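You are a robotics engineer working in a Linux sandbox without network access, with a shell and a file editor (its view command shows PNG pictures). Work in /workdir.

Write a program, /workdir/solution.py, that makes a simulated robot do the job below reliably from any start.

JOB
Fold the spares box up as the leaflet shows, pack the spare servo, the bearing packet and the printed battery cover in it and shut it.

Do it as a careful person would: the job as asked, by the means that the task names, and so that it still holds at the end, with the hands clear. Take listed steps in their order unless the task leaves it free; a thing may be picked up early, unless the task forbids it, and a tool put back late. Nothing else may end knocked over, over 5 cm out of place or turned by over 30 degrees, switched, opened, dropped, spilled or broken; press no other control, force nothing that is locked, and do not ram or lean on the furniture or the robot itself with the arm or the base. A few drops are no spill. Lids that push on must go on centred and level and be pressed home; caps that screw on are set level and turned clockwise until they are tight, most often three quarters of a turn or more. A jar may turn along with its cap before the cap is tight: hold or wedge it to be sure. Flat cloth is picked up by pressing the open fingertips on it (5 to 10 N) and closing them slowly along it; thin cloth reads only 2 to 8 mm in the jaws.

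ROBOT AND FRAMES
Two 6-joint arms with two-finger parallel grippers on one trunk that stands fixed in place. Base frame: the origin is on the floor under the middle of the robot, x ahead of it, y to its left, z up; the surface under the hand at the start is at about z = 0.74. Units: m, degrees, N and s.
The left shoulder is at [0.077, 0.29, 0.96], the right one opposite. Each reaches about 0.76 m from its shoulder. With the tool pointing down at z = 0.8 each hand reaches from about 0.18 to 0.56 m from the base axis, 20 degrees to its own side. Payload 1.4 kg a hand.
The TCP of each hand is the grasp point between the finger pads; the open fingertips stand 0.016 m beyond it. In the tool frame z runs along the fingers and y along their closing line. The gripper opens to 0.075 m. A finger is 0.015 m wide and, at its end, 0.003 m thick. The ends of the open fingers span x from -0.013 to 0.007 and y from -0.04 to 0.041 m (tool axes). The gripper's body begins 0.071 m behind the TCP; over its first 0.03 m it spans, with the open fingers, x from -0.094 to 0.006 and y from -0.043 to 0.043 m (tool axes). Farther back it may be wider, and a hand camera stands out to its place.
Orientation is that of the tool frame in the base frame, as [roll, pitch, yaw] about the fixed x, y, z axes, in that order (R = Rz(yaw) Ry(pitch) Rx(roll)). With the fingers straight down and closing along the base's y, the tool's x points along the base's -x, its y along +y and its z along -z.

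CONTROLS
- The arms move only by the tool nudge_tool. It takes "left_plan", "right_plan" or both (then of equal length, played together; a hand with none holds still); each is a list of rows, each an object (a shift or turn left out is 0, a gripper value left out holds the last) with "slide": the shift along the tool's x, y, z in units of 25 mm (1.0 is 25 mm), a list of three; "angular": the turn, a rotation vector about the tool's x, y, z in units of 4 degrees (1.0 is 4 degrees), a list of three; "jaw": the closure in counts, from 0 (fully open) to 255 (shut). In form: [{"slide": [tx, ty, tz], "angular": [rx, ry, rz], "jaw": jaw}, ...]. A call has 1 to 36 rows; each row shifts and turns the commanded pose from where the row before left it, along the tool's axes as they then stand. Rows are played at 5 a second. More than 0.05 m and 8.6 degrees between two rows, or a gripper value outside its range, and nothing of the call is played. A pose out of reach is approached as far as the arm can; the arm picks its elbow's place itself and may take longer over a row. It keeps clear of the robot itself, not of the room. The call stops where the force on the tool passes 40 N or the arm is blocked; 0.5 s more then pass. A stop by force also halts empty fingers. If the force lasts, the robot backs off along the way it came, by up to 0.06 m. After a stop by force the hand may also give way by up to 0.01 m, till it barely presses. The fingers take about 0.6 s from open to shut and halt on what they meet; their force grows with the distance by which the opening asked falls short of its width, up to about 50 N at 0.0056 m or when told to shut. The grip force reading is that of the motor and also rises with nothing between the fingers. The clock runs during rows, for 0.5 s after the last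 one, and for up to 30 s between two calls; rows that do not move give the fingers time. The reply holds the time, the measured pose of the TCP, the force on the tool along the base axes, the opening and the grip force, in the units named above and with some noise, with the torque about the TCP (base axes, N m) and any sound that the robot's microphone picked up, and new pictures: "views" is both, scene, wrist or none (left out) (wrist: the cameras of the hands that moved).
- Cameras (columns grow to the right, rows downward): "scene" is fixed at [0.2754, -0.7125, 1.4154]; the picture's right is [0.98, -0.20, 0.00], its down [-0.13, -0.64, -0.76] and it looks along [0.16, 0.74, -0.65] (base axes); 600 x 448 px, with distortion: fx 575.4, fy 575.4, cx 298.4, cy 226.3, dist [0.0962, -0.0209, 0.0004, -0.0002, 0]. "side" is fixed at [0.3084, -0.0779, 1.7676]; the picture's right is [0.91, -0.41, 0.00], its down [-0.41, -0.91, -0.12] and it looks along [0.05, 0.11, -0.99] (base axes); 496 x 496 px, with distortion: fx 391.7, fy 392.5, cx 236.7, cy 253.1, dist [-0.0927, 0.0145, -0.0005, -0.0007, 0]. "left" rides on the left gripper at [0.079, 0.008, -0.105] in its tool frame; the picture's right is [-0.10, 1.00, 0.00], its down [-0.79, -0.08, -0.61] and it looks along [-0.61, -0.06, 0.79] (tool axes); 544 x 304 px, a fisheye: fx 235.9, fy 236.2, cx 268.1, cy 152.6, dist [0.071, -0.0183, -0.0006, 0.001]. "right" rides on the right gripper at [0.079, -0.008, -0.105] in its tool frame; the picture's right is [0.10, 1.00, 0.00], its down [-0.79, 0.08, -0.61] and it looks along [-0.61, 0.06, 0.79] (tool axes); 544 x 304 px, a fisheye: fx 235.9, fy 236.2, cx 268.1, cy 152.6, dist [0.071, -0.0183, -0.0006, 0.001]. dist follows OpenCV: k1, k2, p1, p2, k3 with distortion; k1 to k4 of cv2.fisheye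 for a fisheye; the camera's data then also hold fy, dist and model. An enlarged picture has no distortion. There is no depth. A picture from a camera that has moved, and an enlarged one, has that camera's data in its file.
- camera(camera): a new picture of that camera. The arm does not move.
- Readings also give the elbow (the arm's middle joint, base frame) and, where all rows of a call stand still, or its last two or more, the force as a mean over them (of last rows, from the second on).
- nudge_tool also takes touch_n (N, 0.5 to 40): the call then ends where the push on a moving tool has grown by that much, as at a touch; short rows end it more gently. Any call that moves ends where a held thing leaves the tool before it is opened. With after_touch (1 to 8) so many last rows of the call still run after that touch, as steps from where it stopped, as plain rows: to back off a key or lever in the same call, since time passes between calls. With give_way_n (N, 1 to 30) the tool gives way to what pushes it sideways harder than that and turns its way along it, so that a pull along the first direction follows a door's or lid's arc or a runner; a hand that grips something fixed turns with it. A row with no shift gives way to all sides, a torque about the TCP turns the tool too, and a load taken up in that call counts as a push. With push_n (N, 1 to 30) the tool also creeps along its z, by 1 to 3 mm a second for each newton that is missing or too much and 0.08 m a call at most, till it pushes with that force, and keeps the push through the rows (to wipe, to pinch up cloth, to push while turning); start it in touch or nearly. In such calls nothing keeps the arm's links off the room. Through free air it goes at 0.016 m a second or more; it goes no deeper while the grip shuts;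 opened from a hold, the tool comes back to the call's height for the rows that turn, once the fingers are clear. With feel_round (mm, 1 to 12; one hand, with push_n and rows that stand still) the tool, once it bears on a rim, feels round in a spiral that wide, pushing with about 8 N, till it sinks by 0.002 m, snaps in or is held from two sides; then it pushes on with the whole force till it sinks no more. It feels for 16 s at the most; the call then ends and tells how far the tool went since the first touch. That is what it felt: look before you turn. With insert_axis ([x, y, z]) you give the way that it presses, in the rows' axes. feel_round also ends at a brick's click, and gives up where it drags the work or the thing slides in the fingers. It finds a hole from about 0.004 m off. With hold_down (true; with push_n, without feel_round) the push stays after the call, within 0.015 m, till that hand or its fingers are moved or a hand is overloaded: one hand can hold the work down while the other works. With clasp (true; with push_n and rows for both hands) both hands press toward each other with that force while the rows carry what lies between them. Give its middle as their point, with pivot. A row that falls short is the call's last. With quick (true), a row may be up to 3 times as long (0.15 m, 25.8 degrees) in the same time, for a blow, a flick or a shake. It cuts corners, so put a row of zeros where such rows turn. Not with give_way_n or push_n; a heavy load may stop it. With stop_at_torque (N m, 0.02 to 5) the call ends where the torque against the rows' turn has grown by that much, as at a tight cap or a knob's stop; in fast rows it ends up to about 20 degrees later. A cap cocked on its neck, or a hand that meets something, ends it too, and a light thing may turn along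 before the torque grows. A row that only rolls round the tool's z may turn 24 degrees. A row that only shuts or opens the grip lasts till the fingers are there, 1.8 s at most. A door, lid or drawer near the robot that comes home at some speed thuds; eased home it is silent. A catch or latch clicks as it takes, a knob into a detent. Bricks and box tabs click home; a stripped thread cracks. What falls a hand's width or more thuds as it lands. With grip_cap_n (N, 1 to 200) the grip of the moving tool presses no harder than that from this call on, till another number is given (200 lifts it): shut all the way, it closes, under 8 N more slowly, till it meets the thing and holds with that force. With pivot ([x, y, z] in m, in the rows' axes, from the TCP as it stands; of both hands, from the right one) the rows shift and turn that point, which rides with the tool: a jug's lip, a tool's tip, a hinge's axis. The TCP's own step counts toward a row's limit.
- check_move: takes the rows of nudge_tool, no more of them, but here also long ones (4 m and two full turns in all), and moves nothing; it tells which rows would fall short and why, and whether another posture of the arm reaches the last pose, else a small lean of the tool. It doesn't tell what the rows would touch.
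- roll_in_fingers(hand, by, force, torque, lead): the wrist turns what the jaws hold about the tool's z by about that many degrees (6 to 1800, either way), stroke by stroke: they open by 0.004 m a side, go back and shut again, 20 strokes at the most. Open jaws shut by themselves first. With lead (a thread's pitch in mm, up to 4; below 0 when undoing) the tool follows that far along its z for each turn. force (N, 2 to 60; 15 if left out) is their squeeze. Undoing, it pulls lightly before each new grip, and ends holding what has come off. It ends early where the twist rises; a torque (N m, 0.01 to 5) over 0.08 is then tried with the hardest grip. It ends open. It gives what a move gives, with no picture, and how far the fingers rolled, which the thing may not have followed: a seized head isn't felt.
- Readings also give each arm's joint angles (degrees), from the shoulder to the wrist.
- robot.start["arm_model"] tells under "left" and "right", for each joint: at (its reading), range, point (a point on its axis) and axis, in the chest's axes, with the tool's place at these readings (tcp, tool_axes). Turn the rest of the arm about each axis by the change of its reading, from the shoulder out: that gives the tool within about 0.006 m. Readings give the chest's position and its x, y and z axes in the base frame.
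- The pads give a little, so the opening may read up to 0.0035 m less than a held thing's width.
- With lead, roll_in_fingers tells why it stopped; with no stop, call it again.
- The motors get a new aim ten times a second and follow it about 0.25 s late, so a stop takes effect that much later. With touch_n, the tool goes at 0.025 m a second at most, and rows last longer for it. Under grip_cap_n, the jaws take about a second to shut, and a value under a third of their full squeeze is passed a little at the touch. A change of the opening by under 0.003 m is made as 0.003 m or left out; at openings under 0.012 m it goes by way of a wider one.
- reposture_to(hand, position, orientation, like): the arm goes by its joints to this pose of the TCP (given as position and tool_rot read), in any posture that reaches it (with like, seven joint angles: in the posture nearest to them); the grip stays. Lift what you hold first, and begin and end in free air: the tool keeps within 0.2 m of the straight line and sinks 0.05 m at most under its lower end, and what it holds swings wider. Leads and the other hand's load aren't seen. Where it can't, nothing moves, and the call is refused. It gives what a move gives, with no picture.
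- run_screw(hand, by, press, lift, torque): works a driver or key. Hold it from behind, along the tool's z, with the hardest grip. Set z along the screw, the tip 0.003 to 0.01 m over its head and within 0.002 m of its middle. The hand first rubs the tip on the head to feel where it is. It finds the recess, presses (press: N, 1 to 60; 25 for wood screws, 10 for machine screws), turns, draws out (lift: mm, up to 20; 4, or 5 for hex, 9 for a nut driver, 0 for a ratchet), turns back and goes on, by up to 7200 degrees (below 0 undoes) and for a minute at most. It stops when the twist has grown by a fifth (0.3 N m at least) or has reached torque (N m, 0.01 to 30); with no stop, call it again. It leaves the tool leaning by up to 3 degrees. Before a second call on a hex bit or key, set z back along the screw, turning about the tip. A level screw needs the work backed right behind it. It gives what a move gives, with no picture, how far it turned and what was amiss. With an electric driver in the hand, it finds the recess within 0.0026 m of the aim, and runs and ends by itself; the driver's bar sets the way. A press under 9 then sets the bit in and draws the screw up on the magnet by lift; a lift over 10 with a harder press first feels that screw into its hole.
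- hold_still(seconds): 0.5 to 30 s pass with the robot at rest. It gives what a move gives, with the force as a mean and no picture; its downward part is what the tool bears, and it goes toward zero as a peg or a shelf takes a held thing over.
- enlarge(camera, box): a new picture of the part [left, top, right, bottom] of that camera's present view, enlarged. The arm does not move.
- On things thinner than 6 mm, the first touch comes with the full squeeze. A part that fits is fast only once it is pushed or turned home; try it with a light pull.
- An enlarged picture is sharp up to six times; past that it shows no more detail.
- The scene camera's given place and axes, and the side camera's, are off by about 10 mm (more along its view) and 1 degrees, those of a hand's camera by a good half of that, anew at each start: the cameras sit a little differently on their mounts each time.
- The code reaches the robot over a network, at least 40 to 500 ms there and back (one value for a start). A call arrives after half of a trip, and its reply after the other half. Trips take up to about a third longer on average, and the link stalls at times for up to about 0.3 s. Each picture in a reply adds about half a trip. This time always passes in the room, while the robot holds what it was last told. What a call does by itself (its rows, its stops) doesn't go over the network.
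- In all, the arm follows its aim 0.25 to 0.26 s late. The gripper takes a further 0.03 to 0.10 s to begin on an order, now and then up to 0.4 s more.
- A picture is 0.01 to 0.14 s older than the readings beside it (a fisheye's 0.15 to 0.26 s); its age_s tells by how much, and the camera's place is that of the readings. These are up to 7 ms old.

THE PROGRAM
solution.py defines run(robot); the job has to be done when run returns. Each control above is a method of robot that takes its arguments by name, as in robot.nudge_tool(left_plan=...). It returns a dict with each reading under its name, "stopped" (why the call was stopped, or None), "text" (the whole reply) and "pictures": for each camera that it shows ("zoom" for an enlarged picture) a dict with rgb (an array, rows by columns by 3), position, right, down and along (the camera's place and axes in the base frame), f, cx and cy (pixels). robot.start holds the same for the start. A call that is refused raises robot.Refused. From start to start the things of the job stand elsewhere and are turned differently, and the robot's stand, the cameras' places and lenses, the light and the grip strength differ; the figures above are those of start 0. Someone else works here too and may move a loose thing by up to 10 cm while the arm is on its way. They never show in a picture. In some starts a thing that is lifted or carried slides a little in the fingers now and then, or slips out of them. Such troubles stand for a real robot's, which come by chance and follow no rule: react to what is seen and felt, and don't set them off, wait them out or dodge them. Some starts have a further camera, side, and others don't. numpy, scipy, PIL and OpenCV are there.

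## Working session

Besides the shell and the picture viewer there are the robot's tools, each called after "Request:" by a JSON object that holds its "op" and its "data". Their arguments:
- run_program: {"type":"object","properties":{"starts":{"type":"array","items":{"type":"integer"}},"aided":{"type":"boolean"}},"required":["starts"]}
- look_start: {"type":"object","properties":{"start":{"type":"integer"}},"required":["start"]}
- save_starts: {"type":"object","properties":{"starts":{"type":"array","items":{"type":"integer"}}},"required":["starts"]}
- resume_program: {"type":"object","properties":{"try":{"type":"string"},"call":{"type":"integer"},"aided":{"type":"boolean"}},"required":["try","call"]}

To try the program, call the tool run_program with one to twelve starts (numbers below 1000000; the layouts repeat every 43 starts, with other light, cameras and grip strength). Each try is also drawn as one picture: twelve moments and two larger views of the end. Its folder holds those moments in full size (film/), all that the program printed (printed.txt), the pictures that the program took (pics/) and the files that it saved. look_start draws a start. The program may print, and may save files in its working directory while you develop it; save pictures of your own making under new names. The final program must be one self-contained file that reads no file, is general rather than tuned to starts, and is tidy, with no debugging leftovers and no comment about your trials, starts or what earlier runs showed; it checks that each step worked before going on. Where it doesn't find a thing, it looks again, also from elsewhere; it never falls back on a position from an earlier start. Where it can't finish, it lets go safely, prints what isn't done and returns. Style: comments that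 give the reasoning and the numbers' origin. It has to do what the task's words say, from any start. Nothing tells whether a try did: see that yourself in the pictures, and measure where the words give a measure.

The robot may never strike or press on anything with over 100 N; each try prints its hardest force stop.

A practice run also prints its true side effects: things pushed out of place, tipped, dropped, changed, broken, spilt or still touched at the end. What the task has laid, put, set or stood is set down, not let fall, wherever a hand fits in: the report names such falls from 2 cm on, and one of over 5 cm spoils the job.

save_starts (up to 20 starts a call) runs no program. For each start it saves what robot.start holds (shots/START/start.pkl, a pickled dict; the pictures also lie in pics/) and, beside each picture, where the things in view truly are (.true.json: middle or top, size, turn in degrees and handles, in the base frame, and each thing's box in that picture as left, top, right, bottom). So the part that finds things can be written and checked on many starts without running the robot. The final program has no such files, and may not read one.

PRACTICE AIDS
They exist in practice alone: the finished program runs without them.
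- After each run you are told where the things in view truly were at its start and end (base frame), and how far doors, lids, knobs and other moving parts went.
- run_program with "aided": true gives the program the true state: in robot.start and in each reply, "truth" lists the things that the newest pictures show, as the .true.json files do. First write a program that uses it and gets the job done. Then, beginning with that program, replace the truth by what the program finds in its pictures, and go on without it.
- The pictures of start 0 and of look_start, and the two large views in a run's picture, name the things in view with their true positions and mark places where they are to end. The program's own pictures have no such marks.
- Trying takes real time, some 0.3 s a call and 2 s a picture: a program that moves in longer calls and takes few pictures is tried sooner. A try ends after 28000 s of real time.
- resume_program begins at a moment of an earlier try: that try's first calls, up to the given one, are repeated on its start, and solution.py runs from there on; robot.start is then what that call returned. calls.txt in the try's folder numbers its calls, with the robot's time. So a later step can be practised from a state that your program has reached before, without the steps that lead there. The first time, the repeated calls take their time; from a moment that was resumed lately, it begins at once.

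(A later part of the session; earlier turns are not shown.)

View /tmp/a.png

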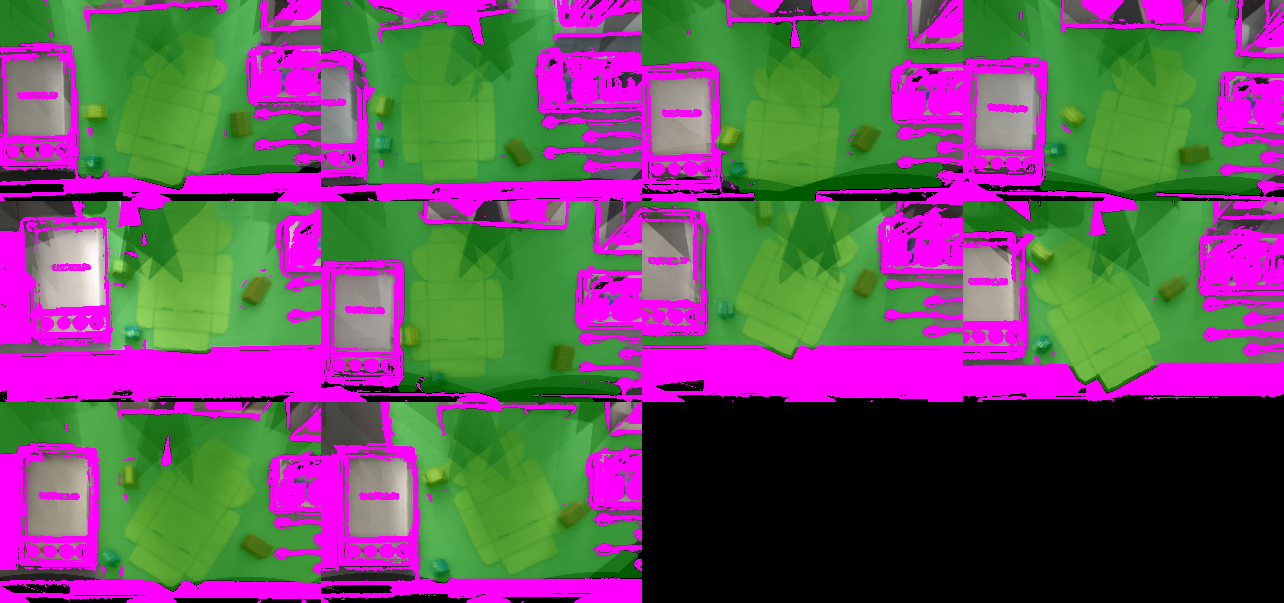

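```bash
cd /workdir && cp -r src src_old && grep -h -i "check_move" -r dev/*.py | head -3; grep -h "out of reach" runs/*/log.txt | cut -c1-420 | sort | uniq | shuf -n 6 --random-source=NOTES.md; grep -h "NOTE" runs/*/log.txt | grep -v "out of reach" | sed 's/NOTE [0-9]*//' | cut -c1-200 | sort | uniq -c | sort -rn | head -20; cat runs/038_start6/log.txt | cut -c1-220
```

```text
    print(robot.check_move(right_plan=[{'slide':[-20,0,0]}])['text'])
        print(nm,p,robot.check_move(right_plan=rows)['text'][:210])
   NOTE 150 None ['right hand out of reach, approached as far as the arm can: row 1 (row 1: the arm would meet the other arm; short by 0.009 m and 2.0 degrees)']
   NOTE 84 None ['left hand out of reach, approached as far as the arm can: row 1 (row 1: the arm would meet the other arm; short by 0.007 m and 8.0 degrees)']
   NOTE 126 None ['left hand out of reach, approached as far as the arm can: row 7 (row 7: joint 6 at its end (1 is at the shoulder); short by 0.007 m and 5.0 degrees)', 'the left forearm leant on something, up to 22 N']
NOTE ['left hand out of reach, approached as far as the arm can: row 8 (row 8: joint 4 at its end (1 is at the shoulder); short by 0.012 m and 1.0 degrees)', 'right hand out of reach, approached as far as the arm can: row 8 (row 8: joint 4 at its end (1 is at the shoulder); short by 0.04 m and 2.0 degrees)']
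   NOTE 105 None ['right hand out of reach, approached as far as the arm can: row 14 (row 14: the arm would meet the other arm; short by 0.005 m and 6.0 degrees)']
   NOTE 78 None ['left hand out of reach, approached as far as the arm can: row 1 (row 1: the arm would meet the other arm; short by 0.008 m and 8.0 degrees)']
     38 ['stops so far: 2, the hardest at 40 N']
     12     None ['taken']
      4 ['stops so far: 1, the hardest at 40 N']
      2     stopped in row 5 (left hand): the held thing left the tool; the commanded pose is now the measured one []
      1 ['stops so far: 2, the hardest at 40 N', 'stopped in row 4 (right hand): the force on the tool passed its limit at 40 N (the readings are from after the stop); the commanded pose is now the measured o
      1 ['stops so far: 1, the hardest at 40 N', 'stopped in row 4 (right hand): the force on the tool passed its limit at 40 N (the readings are from after the stop); the commanded pose is now the measured o
      1     stopped in row 8 (right hand): the force on the tool passed its limit at 40 N (the readings are from after the stop); the commanded pose is now the measured one []
      1     stopped in row 8 (left hand): the held thing left the tool; the commanded pose is now the measured one []
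      1     stopped in row 8 (left hand): the arm was blocked (forearm on something outside); the commanded pose is now the measured one ['the left forearm leant on something, up to 33 N', 'hardest press of b
      1     stopped in row 4 (left hand): the arm was blocked (forearm on something outside); the commanded pose is now the measured one ['the left forearm leant on something, up to 38 N', 'hardest press of b
      1     stopped in row 4 (left hand): the arm was blocked (forearm on something outside); the commanded pose is now the measured one ['the left forearm leant on something, up to 19 N', 'hardest press of b
      1     stopped in row 3 (right hand): the force on the tool passed its limit at 40 N (the readings are from after the stop); the commanded pose is now the measured one []
      1     stopped in row 16 (right hand): the force on the tool passed its limit at 40 N (the readings are from after the stop); the commanded pose is now the measured one []
      1     stopped in row 10 (left hand): the held thing left the tool; the commanded pose is now the measured one []
      1     None ['the left forearm leant on something, up to 4 N', 'hardest press of base, trunk or arm so far: 37 N']
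      1     None ['heard: thud, thud, thud']
      1     None ['heard: click, click']
      1     None ['hardest press of base, trunk or arm so far: 37 N']
141 wall       fr=35 Lbe=91 Lfe=89 Lw?=1 Ls=92 Rbe=91 Rfe=86 Rw?=1 Rs=86 top=1 | dbox[0.  3.  0.3] z0 t0 | L[ 0.3 83.3 20.8] lag[ 0. -1.  3.  0.  0. -0.] w1 g52 F[-0.  2. 10.]
142 before     fr=35 Lbe=91 Lfe=89 Lw=1 Ls=92 Rbe=91 Rfe=86 Rw?=1 Rs=86 top=1 | dbox[0. 0. 0.] z0 t0 | R[-169.5  -45.9   53. ] lag[ 2.  1.  1.  0. -0. -0.] w0 g40 F[0. 1. 1.]
143 raised     fr=85 in=5 Lbe=91 Lfe=90 Lw=1 Ls=92 Rbe=91 Rfe=89 Rw?=1 Rs=85 top=6 | dbox[0. 0. 0.] z0 t0 | R[-70.9 -44.5 101.9] lag[-0. -0.  0.  0.  0.  0.] w14 g0 F[-2. -2. -0.]
144 roll 30    fr=90 in=14 Lbe=91 Lfe=90 Lw=1 Ls=92 Rbe=91 Rfe=91 Rw?=1 Rs=85 top=21 | dbox[0. 0. 0.] z0 t0 | R[-52.3 -45.2  95.6] lag[-7.  0.  0.  0.  1.  1.] w38 g0 F[-3.  0. -1.]
145 roll 60    fr=90 in=13 Lbe=91 Lfe=90 Lw=1 Ls=92 Rbe=91 Rfe=94 Rw?=1 Rs=85 top=50 | dbox[0. 0. 0.] z0 t0 | R[-45.3 -46.   77.7] lag[-5.  1.  3.  0.  1.  0.] w56 g0 F[-2. -1.  2.]
146 roll 90    fr=87 in=12 Lbe=91 Lfe=90 Lw=1 Ls=92 Rbe=91 Rfe=90 Rw?=1 Rs=88 top=85 | dbox[0. 0. 0.] z0 t0 | R[-47.6 -46.2  53.6] lag[ 0.  1.  5.  0. -0.  0.] w62 g0 F[-0.  0.  1.]
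147 roll 120   fr=88 in=34 Lbe=91 Lfe=90 Lw=1 Ls=92 Rbe=91 Rfe=90 Rw?=1 Rs=90 top=90 | dbox[0. 0. 0.] z0 t0 | R[-48.1 -46.1  35.4] lag[ 1.  1.  4.  0. -0.  0.] w50 g0 F[-2. -2.  2.]
148 roll 150   fr=90 in=46 Lbe=91 Lfe=90 Lw=1 Ls=91 Rbe=91 Rfe=90 Rw?=1 Rs=90 top=101 | dbox[ 0.   0.  -0.3] z0 t0 | R[-50.5 -43.6  23.9] lag[ 1. -2.  0. -0. -0.  0.] w27 g0 F[ 1. -1.  3.]
149 near       fr=90 in=62 Lbe=91 Lfe=90 Lw=1 Ls=91 Rbe=91 Rfe=90 Rw?=1 Rs=90 top=100 | dbox[ 0.   0.  -0.3] z0 t0 | R[-55.  -43.   21.2] lag[-2. -2. -2. -0.  0.  0.] w17 g7 F[ 3. -1.  5.]
150 shut       fr=90 in=107 Lbe=91 Lfe=90 Lw=1 Ls=91 Rbe=91 Rfe=90 Rw?=1 Rs=89 top=73 | dbox[0. 0. 0.] z0 t0 | R[-60.1 -43.2  22. ] lag[ 0. -2. -3. -0.  0. -0.] w6 g52 F[2. 0. 3.]
151 light      fr=90 in=107 Lbe=91 Lfe=90 Lw=1 Ls=91 Rbe=91 Rfe=90 Rw?=1 Rs=89 top=73 | dbox[0. 0. 0.] z0 t0 | R[-60.  -43.3  22. ] lag[-0. -2. -3. -0.  0. -0.] w6 g18 F[2. 0. 3.]
152 down 17    fr=90 in=105 Lbe=91 Lfe=90 Lw=1 Ls=91 Rbe=91 Rfe=90 Rw?=1 Rs=89 top=76 | dbox[0. 0. 0.] z0 t0 | R[-61.3 -44.2  19.8] lag[ 2. -1. -3.  0.  0.  0.] w6 g15 F[ 1.  0. 16.]
   NOTE 153 None ['heard: click, click']
153 down 13    fr=90 in=92 Lbe=91 Lfe=90 Lw=1 Ls=91 Rbe=91 Rfe=90 Rw?=1 Rs=89 top=88 | dbox[0. 0. 0.] z0 t0 | R[-63.7 -45.4  14.6] lag[ 4.  0. -2.  0. -0.  0.] w6 g17 F[-0. -1. 23.]
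154 down 9     fr=90 in=92 Lbe=91 Lfe=90 Lw=1 Ls=91 Rbe=91 Rfe=90 Rw?=1 Rs=89 top=89 | dbox[0. 0. 0.] z0 t0 | R[-64.6 -45.4   6.4] lag[ 5.  0.  3.  0. -1.  0.] w6 g17 F[-0.  1. 22.]
156 open       fr=90 in=90 Lbe=91 Lfe=90 Lw=1 Ls=91 Rbe=91 Rfe=90 Rw?=1 Rs=89 top=90 | dbox[-0.  -1.  -0.3] z0 t0 | R[-69.8 -45.6   5.5] lag[11.  1.  7.  1. -2. -0.] w30 g0 F[ 1.  1. -2.]
161 end        fr?=90 in?=89 Lbe=91 Lfe=90 Lw?=1 Ls=91 Rbe?=91 Rfe=90 Rw?=1 Rs=89 top=90 | dbox[-2.   1.  -0.3] z0 t0
== checkpoint front call 161 t=None
```

```bash
cd /workdir && grep -l -i "would" runs/*/log.txt runs/*/printed.txt 2>/dev/null | head; grep -h -i "would\|all rows" runs/*/log.txt | cut -c1-500 | head -8; grep -E "ear |folded|most|creased|tipped" runs/034_start6/log.txt runs/035_start6/log.txt | cut -c1-170
```

```text
runs/028_start6/log.txt
runs/029_start6/log.txt
runs/031_start6/log.txt
runs/039_start6/log.txt
runs/044_start6/log.txt
runs/046_start6/log.txt
runs/004_start0/printed.txt
runs/009_start0/printed.txt
   NOTE 77 None ['left hand out of reach, approached as far as the arm can: row 14 (row 14: the arm would meet the other arm; short by 0.004 m and 6.0 degrees)']
   NOTE 78 None ['left hand out of reach, approached as far as the arm can: row 1 (row 1: the arm would meet the other arm; short by 0.008 m and 8.0 degrees)']
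   NOTE 83 None ['left hand out of reach, approached as far as the arm can: row 13 (row 13: the arm would meet the other arm; short by 0.002 m and 3.0 degrees)']
   NOTE 84 None ['left hand out of reach, approached as far as the arm can: row 1 (row 1: the arm would meet the other arm; short by 0.007 m and 8.0 degrees)']
   NOTE 105 None ['right hand out of reach, approached as far as the arm can: row 14 (row 14: the arm would meet the other arm; short by 0.005 m and 6.0 degrees)']
   NOTE 106 None ['right hand out of reach, approached as far as the arm can: row 1 (row 1: the arm would meet the other arm; short by 0.007 m and 8.0 degrees)']
   NOTE 111 None ['right hand out of reach, approached as far as the arm can: row 16 (row 16: the arm would meet the other arm; short by 0.003 m and 5.0 degrees)']
   NOTE 112 None ['right hand out of reach, approached as far as the arm can: row 1 (row 1: the arm would meet the other arm; short by 0.006 m and 8.0 degrees)']
runs/034_start6/log.txt: 38 most       Rbe=-65 Rfe=-65 Rs=161 | dbox[ 1. -0.  0.] z0 t0 | R[ -0.8 -31.8  16.5] lag[-0. -2. -5. -1. -0. -0.] w20 g0 F[-2. -1.  9.]
runs/034_start6/log.txt: 39 folded     Rbe=-36 Rfe=-34 Rs=84 | dbox[ 1. -0.  0.] z0 t0 | R[  -2.3 -102.   101.4] lag[ 1.  0.  0.  0.  0. -0.] w75 g0 F[ 2.  1. -2.]
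runs/034_start6/log.txt: 56 most       Lbe=-30 Lfe=-30 Ls=151 Rbe=-36 Rfe=-34 Rs=84 | dbox[-0. -1.  0.] z0 t0 | L[ 1.  35.4 23.7] lag[-1.  0. -6.  0. -0.  0.] w20 g0 F[-2
runs/034_start6/log.txt: 57 folded     Lbe=-12 Lfe=-12 Ls=80 Rbe=-36 Rfe=-34 Rs=84 | dbox[-0. -1.  0.] z0 t0 | L[ -0.2 102.8 102.2] lag[ 0. -0. -1.  0.  0.  0.] w75 g0 F[
runs/034_start6/log.txt: 69 ear        Lbe=62 Lfe=-12 Ls=80 Rbe?=-36 Rfe=-34 Rs=85 top=1 | dbox[0. 1. 0.] z0 t0 | L[74.1 74.9 88.3] lag[-0. -1.  0. -0. -0. -0.] w24 g0 F[
runs/034_start6/log.txt: 71 ear c      bk=-1 Lbe=156 Lfe=-12 Ls=77 Rbe=-36 Rfe=-34 Rs=85 top=1 | dbox[0. 0. 0.] z0 t0 | L[ 7.8 85.6 24.6] lag[14. -5.  1. -1. -3. -0.] w43
runs/034_start6/log.txt: 72 ear d      Lbe=172 Lfe=-12 Ls=88 Rbe=-36 Rfe=-34 Rs=84 top=1 | dbox[0. 0. 0.] z0 t0 | L[17.4 84.  25.3] lag[ 1.  5.  1.  1.  0. -1.] w8 g29 F[
runs/034_start6/log.txt: 73 ear        Lbe=91 Lfe=-12 Ls=76 Rbe?=-36 Rfe=-34 Rs=84 top=1 | dbox[0. 0. 0.] z0 t0 | L[73.4 80.  94. ] lag[ 1. -0.  1.  0. -0.  0.] w46 g0 F[
runs/034_start6/log.txt: 85 ear        Lbe=91 Lfe=-12 Ls=78 Rbe=61 Rfe=-32 Rs=85 top=1 | dbox[-0.  -1.  -0.8] z0 t0 | R[ 73.8 -66.   84.8] lag[ 1. -0.  2.  0. -0. -0.] w2
runs/034_start6/log.txt: 87 ear c      bk=-1 Lbe=91 Lfe=-12 Ls=78 Rbe=154 Rfe=-32 Rs=85 top=1 | dbox[0. 0. 0.] z1 t1 | R[  8.3 -80.5  22.5] lag[14.  4.  3.  1. -3. -0.] w
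runs/034_start6/log.txt: 88 ear d      Lbe=91 Lfe=-12 Ls=78 Rbe=172 Rfe=-32 Rs=89 top=1 | dbox[0. 0. 0.] z0 t0 | R[ 16.2 -84.5  23.3] lag[ 2. -5.  3. -1. -0.  0.] w8 g30 
runs/034_start6/log.txt: 89 ear        Lbe=91 Lfe=-12 Ls=78 Rbe=92 Rfe=-32 Rs=84 top=1 | dbox[0. 0. 0.] z0 t0 | R[ 72.3 -75.3  91.6] lag[ 2.  1.  3.  0. -0.  0.] w45 g0 F
runs/034_start6/log.txt:101 ear        Lbe=91 Lfe?=-12 Lw=1 Ls=78 Rbe=92 Rfe=23 Rs=80 top=1 | dbox[0. 0. 0.] z0 t0 | R[-101.   -72.9   87.8] lag[ 2. -0. -1.  0. -0.  0.] 
runs/034_start6/log.txt:107 ear        Lbe=91 Lfe?=-12 Lw=1 Ls=78 Rbe=91 Rfe=87 Rs=79 top=1 | dbox[-1.   0.  -0.3] z0 t0 | R[-62.2 -59.6  91. ] lag[ 2. -0.  0.  0. -0.  0
runs/034_start6/log.txt:119 ear        Lbe=91 Lfe=28 Lw?=1 Ls=80 Rbe=91 Rfe?=87 Rs=79 top=1 | dbox[0. 0. 0.] z0 t0 | L[-99.9  83.4  88.1] lag[ 1. -0. -0.  0.  0. -0.] w24
runs/034_start6/log.txt:125 ear        Lbe=91 Lfe=87 Lw?=1 Ls=79 Rbe=91 Rfe=87 Rw=1 Rs=79 top=1 | dbox[-1.  0.  0.] z0 t0 | L[-58.6  60.   91.7] lag[-2. -1. -1.  0.  0.  
runs/035_start6/log.txt:134 tipped     bk=-2 fr=76 Lbe=91 Lfe=88 Lw=1 Ls=87 Rbe=91 Rfe=89 Rw?=1 Rs=89 top=1 | dbox[42.9 -4.5  0.6] z60 t75 | L[-22.3  88.8  68. ] lag[ 1. 
runs/035_start6/log.txt:136 creased    fr=35 Lbe=91 Lfe=86 Lw=1 Ls=81 Rbe=91 Rfe=86 Rw?=1 Rs=86 top=1 | dbox[1.5 0.5 0.1] z0 t0 | L[ 0.4 89.1 95. ] lag[-2. -0. -0.  0. -0
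runs/035_start6/log.txt:== checkpoint tipped call 137 t=375.1
runs/035_start6/log.txt:151 near       fr=89 in=91 Lbe=91 Lfe=90 Lw=1 Ls=92 Rbe=91 Rfe=90 Rw?=1 Rs=88 top=77 | dbox[0. 0. 0.] z0 t0 | R[-56.8 -44.6  16.3] lag[ 1. -0.  3.
```

```bash
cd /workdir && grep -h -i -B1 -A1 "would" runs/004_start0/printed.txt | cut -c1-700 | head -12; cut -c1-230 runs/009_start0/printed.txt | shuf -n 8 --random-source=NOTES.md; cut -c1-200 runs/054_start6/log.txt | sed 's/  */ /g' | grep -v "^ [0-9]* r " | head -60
```

```text
pose 46.9 [0.3602, -0.1175, 0.8524] [179.6, 0.1, 120.9] [2.1, 1.6, -0.1] [24.2, 23.4, 0.0, 106.0, 50.2, 90.1, 83.3] 0.0749 None
right hand would fall short: row 1 (row 1: joint 4 at its end (1 is at the shoulder); short by 0.154 m and 0.0 degrees; no clear posture reaches the last pose from here)
yaw90 [ 0.19 -0.05  0.75] right hand would fall short: row 3 (row 3: the arm would meet the robot's body; short by 0.126 m and 0.0 degrees; no clear posture reaches the last pose from here)
fwd40 [ 0.22 -0.05  0.75] right hand would fall short: row 3 (row 3: the arm would meet the robot's body; short by 0.12 m and 0.0 degrees; no clear posture reaches the last pose from here)
tilt50 [ 0.22 -0.05  0.75] right hand would fall short: row 3 (row 3: the arm would meet the robot's body; short by 0.058 m and 0.0 degrees; no clear posture reaches the last pose from here; it does with the tool turned by [-21.0,
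back40 [ 0.16 -0.05  0.75] right hand would fall short: row 3 (row 3: the arm would meet the robot's body; short by 0.097 m and 0.0 degrees; no clear posture reaches the last pose from here)
fwd40 [ 0.25 -0.05  0.75] right hand would fall short: row 3 (row 3: the arm would meet the robot's body; short by 0.1 m and 0.0 degrees; no clear posture reaches the last pose from here; it does with the tool turned by [0.0, 15.0
yaw90 [ 0.16 -0.05  0.75] right hand would fall short: row 3 (row 3: the arm would meet the robot's body; short by 0.126 m and 0.0 degrees; no clear posture reaches the last pose from here)
down [ 0.16 -0.05  0.75] right hand would fall short: row 3 (row 3: the arm would meet the robot's body; short by 0.128 m and 0.0 degrees; no clear posture reaches the last pose from here; it does with the tool turned by [0.0, 15.
down [ 0.19 -0.05  0.75] right hand would fall short: row 3 (row 3: the arm would meet the robot's body; short by 0.006 m and 0.0 degrees; no clear posture reaches the last pose from here; it does with the tool turned by [-11.0, 1
165 resumed fr?=90 in?=89 Lbe=91 Lfe=90 Lw?=1 Ls=91 Rbe=91 Rfe?=90 Rw?=1 Rs=89 top=90 | dbox[-2. 1. -0.3] z0 t0
169 wall Lw=1 Rw?=1 | dbox[ 2. -0. 0.3] z1 t0 | L[-2. 84.7 23.2] lag[ 0. 1. 1. 0. -0. -0.] w1 g52 F[-3. 0. 1.]
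170 carried Lw=1 Rw?=1 | dbox[ 3.5 -0.6 0.3] z0 t0 | L[-3. 84.4 23.3] lag[ 0. 1. 1. 0. -0. -1.] w1 g52 F[ 3. -1. -1.]
173 under bk=-2 Lw?=1 Rw=1 | dbox[-1.5 0.4 0.3] z7 t7 | R[277.3 -36.4 37.4] lag[ 3. -1. 2. -0. -0. 0.] w74 g0 F[-5. -1. 2.]
175 let go bk=2 Lw=1 lid=2 Rw=1 | dbox[1.5 0.4 0.1] z1 t1 | R[274.6 -34.6 37.6] lag[ 3. -2. 1. -0. -0. 0.] w74 g0 F[-3. -0. 0.]
178 hold Lw=1 lid=3 fl=24 | dbox[ 2.5 -0.6 0.1] z0 t0 | L[149.3 34.2 -2. ] lag[ 8. -4. 2. -1. -2. -0.] w30 g0 F[-2. 1. 26.]
178 on finger Lw=1 lid=3 fl=24 | dbox[ 2.5 -0.6 0.1] z0 t0 | R[274.5 -33.4 36.7] lag[ 2. -2. 2. -0. -0. 0.] w75 g1 F[-2. -2. 1.]
179 flap 40 [269. -47.6 5.8] Lw=1 fl=43 | dbox[ 2.5 -0.6 0.1] z0 t0 | R[273.2 -33.2 39.9] lag[ 0. -2. 3. -0. 0. 0.] w75 g1 F[ 4. -0. -4.]
180 flap 55 [264.1 -48.5 11.4] Lw=1 fl=60 | dbox[ 1.5 -0.6 0.1] z0 t0 | R[269.5 -33.9 45.4] lag[ 2. -1. 6. -0. -0. 0.] w75 g1 F[ 4. -0. -4.]
181 flap 65 [259.1 -49.3 17.4] Lw=1 fl=75 | dbox[ 1.5 -0.6 0.1] z0 t0 | R[264.5 -34.7 51.3] lag[ 2. -1. 5. -0. -0. 0.] w75 g0 F[ 5. -0. -4.]
182 flap 72 [255.4 -50.2 19.6] Lw=1 fl=84 | dbox[ 1.5 -0.6 0.1] z0 t0 | R[260.9 -35.5 53.5] lag[ 2. 0. 5. 0. -0. 0.] w75 g1 F[ 4. -0. -2.]
183 flap 79 [252.5 -50.5 21.3] Lw=1 fl=89 | dbox[1.5 0.4 0.1] z0 t0 | R[257.9 -36.8 55.3] lag[ 2. 1. 6. -0. -0. 0.] w75 g1 F[ 4. 0. -4.]
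184 flap Lw=1 fl=45 | dbox[1.5 0.4 0.1] z0 t0 | R[ 243. -117.1 121.1] lag[ 2. 1. 3. -0. -0. 0.] w74 g0 F[ 3. 0. -1.]
== checkpoint flap call 185 t=466.3
189 hold Lw=1 fl=45 | dbox[0. 0. 0.] z0 t0 | L[160.2 44.2 -1.4] lag[10. -4. 1. -1. -2. -1.] w56 g0 F[-1. 1. 26.]
194 r 17 Lw=1 fl=45 | dbox[0. 0. 0.] z0 t0 | R[175.5 -56.3 50.9] lag[ 7. -33. -7. -6. 0. -2.] w74 g0 F[-0. 1. 0.]
195 back Lw=1 fl=45 | dbox[0. 0. 0.] z0 t0 | R[179.6 -96.8 54.2] lag[ 2. -1. -1. -0. -0. 0.] w74 g0 F[-7. -2. 0.]
199 r 21 Lw=1 fl=45 Rw=2 | dbox[0. 0. 0.] z0 t0 | R[174.3 -55.5 47.9] lag[ 8. -33. -4. -7. -0. -2.] w74 g0 F[ 5. 1. -2.]
200 back Lw=1 fl=45 Rw=2 | dbox[0. 0. 0.] z0 t0 | R[179.6 -96.6 53.8] lag[ 2. -1. -1. -1. -0. 0.] w74 g0 F[-6. -2. -0.]
204 r 8 Lw=1 fl=45 Rw=30 | dbox[0. 0. 0.] z0 t0 | R[179.2 -82.6 39.5] lag[ 3. -6. 4. -1. -0. -0.] w75 g2 F[ 4. -4. -1.]
205 most Lw=1 fl=45 Rw=172 | dbox[0. 0. 0.] z0 t0 | R[176.8 -36.7 7.2] lag[ 5. 1. -2. 0. -1. 0.] w21 g0 F[-3. -3. 9.]
206 folded Lw=1 fl=45 Rw=94 | dbox[0. 0. 0.] z0 t0 | R[178.4 -96.2 93.5] lag[ 4. 2. 2. -0. -1. 0.] w75 g0 F[ 0. 1. -1.]
212 hold Lw=1 fl=45 Rw=94 | dbox[0. 0. 0.] z0 t0 | R[157.8 -42.2 -2.9] lag[12. 2. 3. 1. -2. 1.] w56 g0 F[ 1. -0. 25.]
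217 r 7 Lw=29 fl=45 Rw=94 | dbox[0. 1. 0.] z0 t0 | L[179.8 84.6 37.7] lag[ 2. 3. 6. 1. -0. 0.] w73 g2 F[2. 5. 0.]
218 most Lw=172 fl=45 Rw=94 | dbox[0. 1. 0.] z0 t0 | L[178.5 33.2 8.6] lag[ 4. 2. -3. 0. -1. -0.] w20 g0 F[-3. 3. 9.]
219 folded Lw=93 fl=45 Rw=94 | dbox[0. 1. 0.] z0 t0 | L[182.1 94.5 93.8] lag[-0. -1. 2. 0. -0. -0.] w74 g0 F[-0. -1. -2.]
222 wings Lw?=93 fl?=45 Rw?=94 | dbox[0. 1. 0.] z0 t0
== checkpoint wings call 222 t=557.0
226 wall Lw=93 fl?=45 Rw?=94 | dbox[2. 1. 0.3] z1 t0 | L[-2.2 84. 22.7] lag[ 1. 0. 1. 0. -0. -0.] w1 g52 F[-2. 0. 0.]
228 carried Lw=93 fl?=45 Rw?=94 | dbox[ 2.5 -1.2 0.1] z0 t0 | L[-1.5 87.8 93.8] lag[-1. -1. 1. 0. 0. -0.] w36 g0 F[-2. -0. -2.]
231 wall Lw=93 fl?=45 Rw?=94 | dbox[-1. 0. -0.8] z1 t1 | L[18.2 87.2 27.9] lag[ 2. -1. 2. -0. -0. -0.] w1 g52 F[ 0. -0. 2.]
232 tipped bk=85 Lw=93 fl?=45 Rw?=94 | dbox[-37. -1.5 2.2] z63 t85 | L[26.4 84.8 45.2] lag[-9. 2. -1. 1. 2. -1.] w1 g52 F[-2. 1. 6.]
234 creased bk=30 Lw=93 fl?=45 Rw?=94 | dbox[ 2.5 1.5 -0.4] z0 t0 | L[ 18. 85.9 110.7] lag[-1. -1. -1. -0. 0. 0.] w36 g0 F[ 1. 1. -1.]
235 back bk?=30 Lw?=93 fl?=45 Rw?=94 | dbox[ 2.5 1.5 -0.4] z0 t0
== checkpoint open call 235 t=589.4
239 grip bk=30 Lw?=93 fl?=45 Rw=94 | dbox[0. 0. 0.] z0 t0 | R[ 59.7 -175.1 0.7] lag[ 4. -0. 4. 0. -0. -0.] w44 g14 F[-1. -0. 1.]
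240 lift bk=30 Lw?=93 fl=45 Rw=94 | dbox[0. 0. 0.] z0 t0 | R[ 59.2 -175.2 77.2] lag[ 5. -0. 3. 0. -1. -0.] w44 g13 F[ 0. 1. -1.]
243 down bk=30 Lw=93 fl?=45 Rw=94 | dbox[0. 0. 0.] z0 t0 | R[ -1.5 -46. 8.5] lag[ 4. -0. 2. -0. -0. 0.] w44 g14 F[0. 0. 0.]
244 open bk=30 Lw=93 fl?=45 Rw=94 | dbox[0. 0. 0.] z0 t0 | R[ -1.8 -46.5 8.2] lag[ 5. 0. 2. -0. -0. 0.] w51 g0 F[-2. 0. 0.]
 placed [ -1.2 -45. 11. 1. ] 181.0 0
250 grip bk?=30 Lw?=93 fl?=45 Rw?=94 | dbox[0. 0. 0.] z0 t0 | L[-59.1 236.2 0.9] lag[ 3. 0. 4. 0. -0. 0.] w40 g14 F[-1. -0. 0.]
251 lift bk?=30 Lw=93 fl?=45 Rw?=94 | dbox[0. 0. 0.] z0 t0 | L[-53.6 235.6 80.6] lag[-2. 1. -1. 0. 0. 0.] w40 g15 F[ 2. -0. -2.]
254 down bk=30 Lw=93 fl?=45 Rw?=94 | dbox[0. 0. 0.] z0 t0 | L[ 2.1 48.3 7.7] lag[ 1. -1. 2. 0. -0. 0.] w40 g14 F[ 0. 0. -1.]
255 open bk=30 Lw=93 fl?=45 Rw?=94 | dbox[0. 0. 0.] z0 t0 | L[ 2.1 48.5 6.6] lag[ 1. -1. 3. 0. -0. 0.] w48 g0 F[-3. -0. 1.]
 placed [ 2.2 47. 12. 1. ] 90.0 0
261 grip bk=30 Lw=93 fl?=45 Rw?=94 | dbox[0. 0. 0.] z0 t0 | L[118.9 215.4 -1.4] lag[ 2. -0. 6. -0. -0. -0.] w56 g10 F[2. 0. 1.]
262 lift bk=30 Lw=93 fl=45 Rw?=94 | dbox[0. 0. 0.] z0 t0 | L[120.8 215.1 77.3] lag[ 0. 0. 3. 0. 0. -0.] w56 g10 F[ 3. -1. -1.]
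265 down bk=30 Lw=93 fl?=45 Rw?=94 | dbox[0. 0. 0.] z0 t0 | L[ 1.8 -0. 4.8] lag[1. 0. 1. 0. 0. 0.] w56 g10 F[1. 1. 1.]
266 open bk=30 Lw=93 fl?=45 Rw?=94 | dbox[0. 0. 0.] z0 t0 | L[1.3 0.5 2.9] lag[ 2. -1. 3. -0. -0. 0.] w63 g0 F[-3. 2. 2.]
 placed [ 1. 1. 11. 1.] 90.0 0
268 packed bk?=30 Lw?=93 fl?=45 Rw?=94 | dbox[0. 0. 0.] z0 t0
== checkpoint packed call 268 t=670.2
270 held bk=30 Lw?=93 fl?=45 Rw?=94 | dbox[0. 0. 0.] z0 t0 | L[-64.1 -63. 47.8] lag[-2. 5. -2. 1. 1. 0.] w0 g0 F[-0. -0. 1.]
272 chain bk=75 Lw=93 lid=5 fl=45 Rw=94 | dbox[0. 1. 0.8] z0 t0 | R[101.2 -58.9 140.2] lag[-1. -1. 7. -0. -0. -0.] w0 g4 F[ 8. 0. -0.] | L[-64.6 -62.6 47.4] lag[-2. 5. -1. 1. 0. -0.] w0 g
273 over bk=90 Lw=93 lid=56 fl=44 Rw=94 | dbox[0. 1. 0.8] z0 t0 | R[ -6.5 -60.2 105.8] lag[ 3. 1. 6. 0. -0. 0.] w0 g4 F[ 4. -2. -0.] | L[-64.4 -62.4 47.1] lag[-2. 4. -1. 1. 0. -0.] w0 
275 down bk=90 Lw=93 lid=79 fl=44 Rw=94 | dbox[0. 1. 0.8] z0 t0 | R[-23. -60.7 73.6] lag[ 2. 2. 6. 1. 0. -0.] w0 g4 F[ 3. -1. -0.]
276 free bk=76 Lw=93 lid=50 fl=44 Rw=94 | dbox[0. 1. 0.5] z0 t0 | R[ 16.8 -57.5 142. ] lag[ 7. -2. -2. -0. -1. -0.] w0 g4 F[-4. 0. 1.]
== checkpoint swung call 277 t=None
279 backed bk=60 Lw=93 lid=38 fl=44 Rw=94 | dbox[-20.9 4.3 -4.8] z0 t0 | R[ 96.2 -22. 41. ] lag[ 1. 1. 3. -0. 0. 0.] w0 g4 F[ 5. 0. -1.]
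281 touch bk=60 Lw=93 lid=38 fl=44 Rw=94 | dbox[-20.9 5.3 -4.8] z0 t0 | L[ -6.1 -29.9 152.9] lag[ 1. -1. 3. -0. -0. -0.] w0 g0 F[1. 0. 1.]
```

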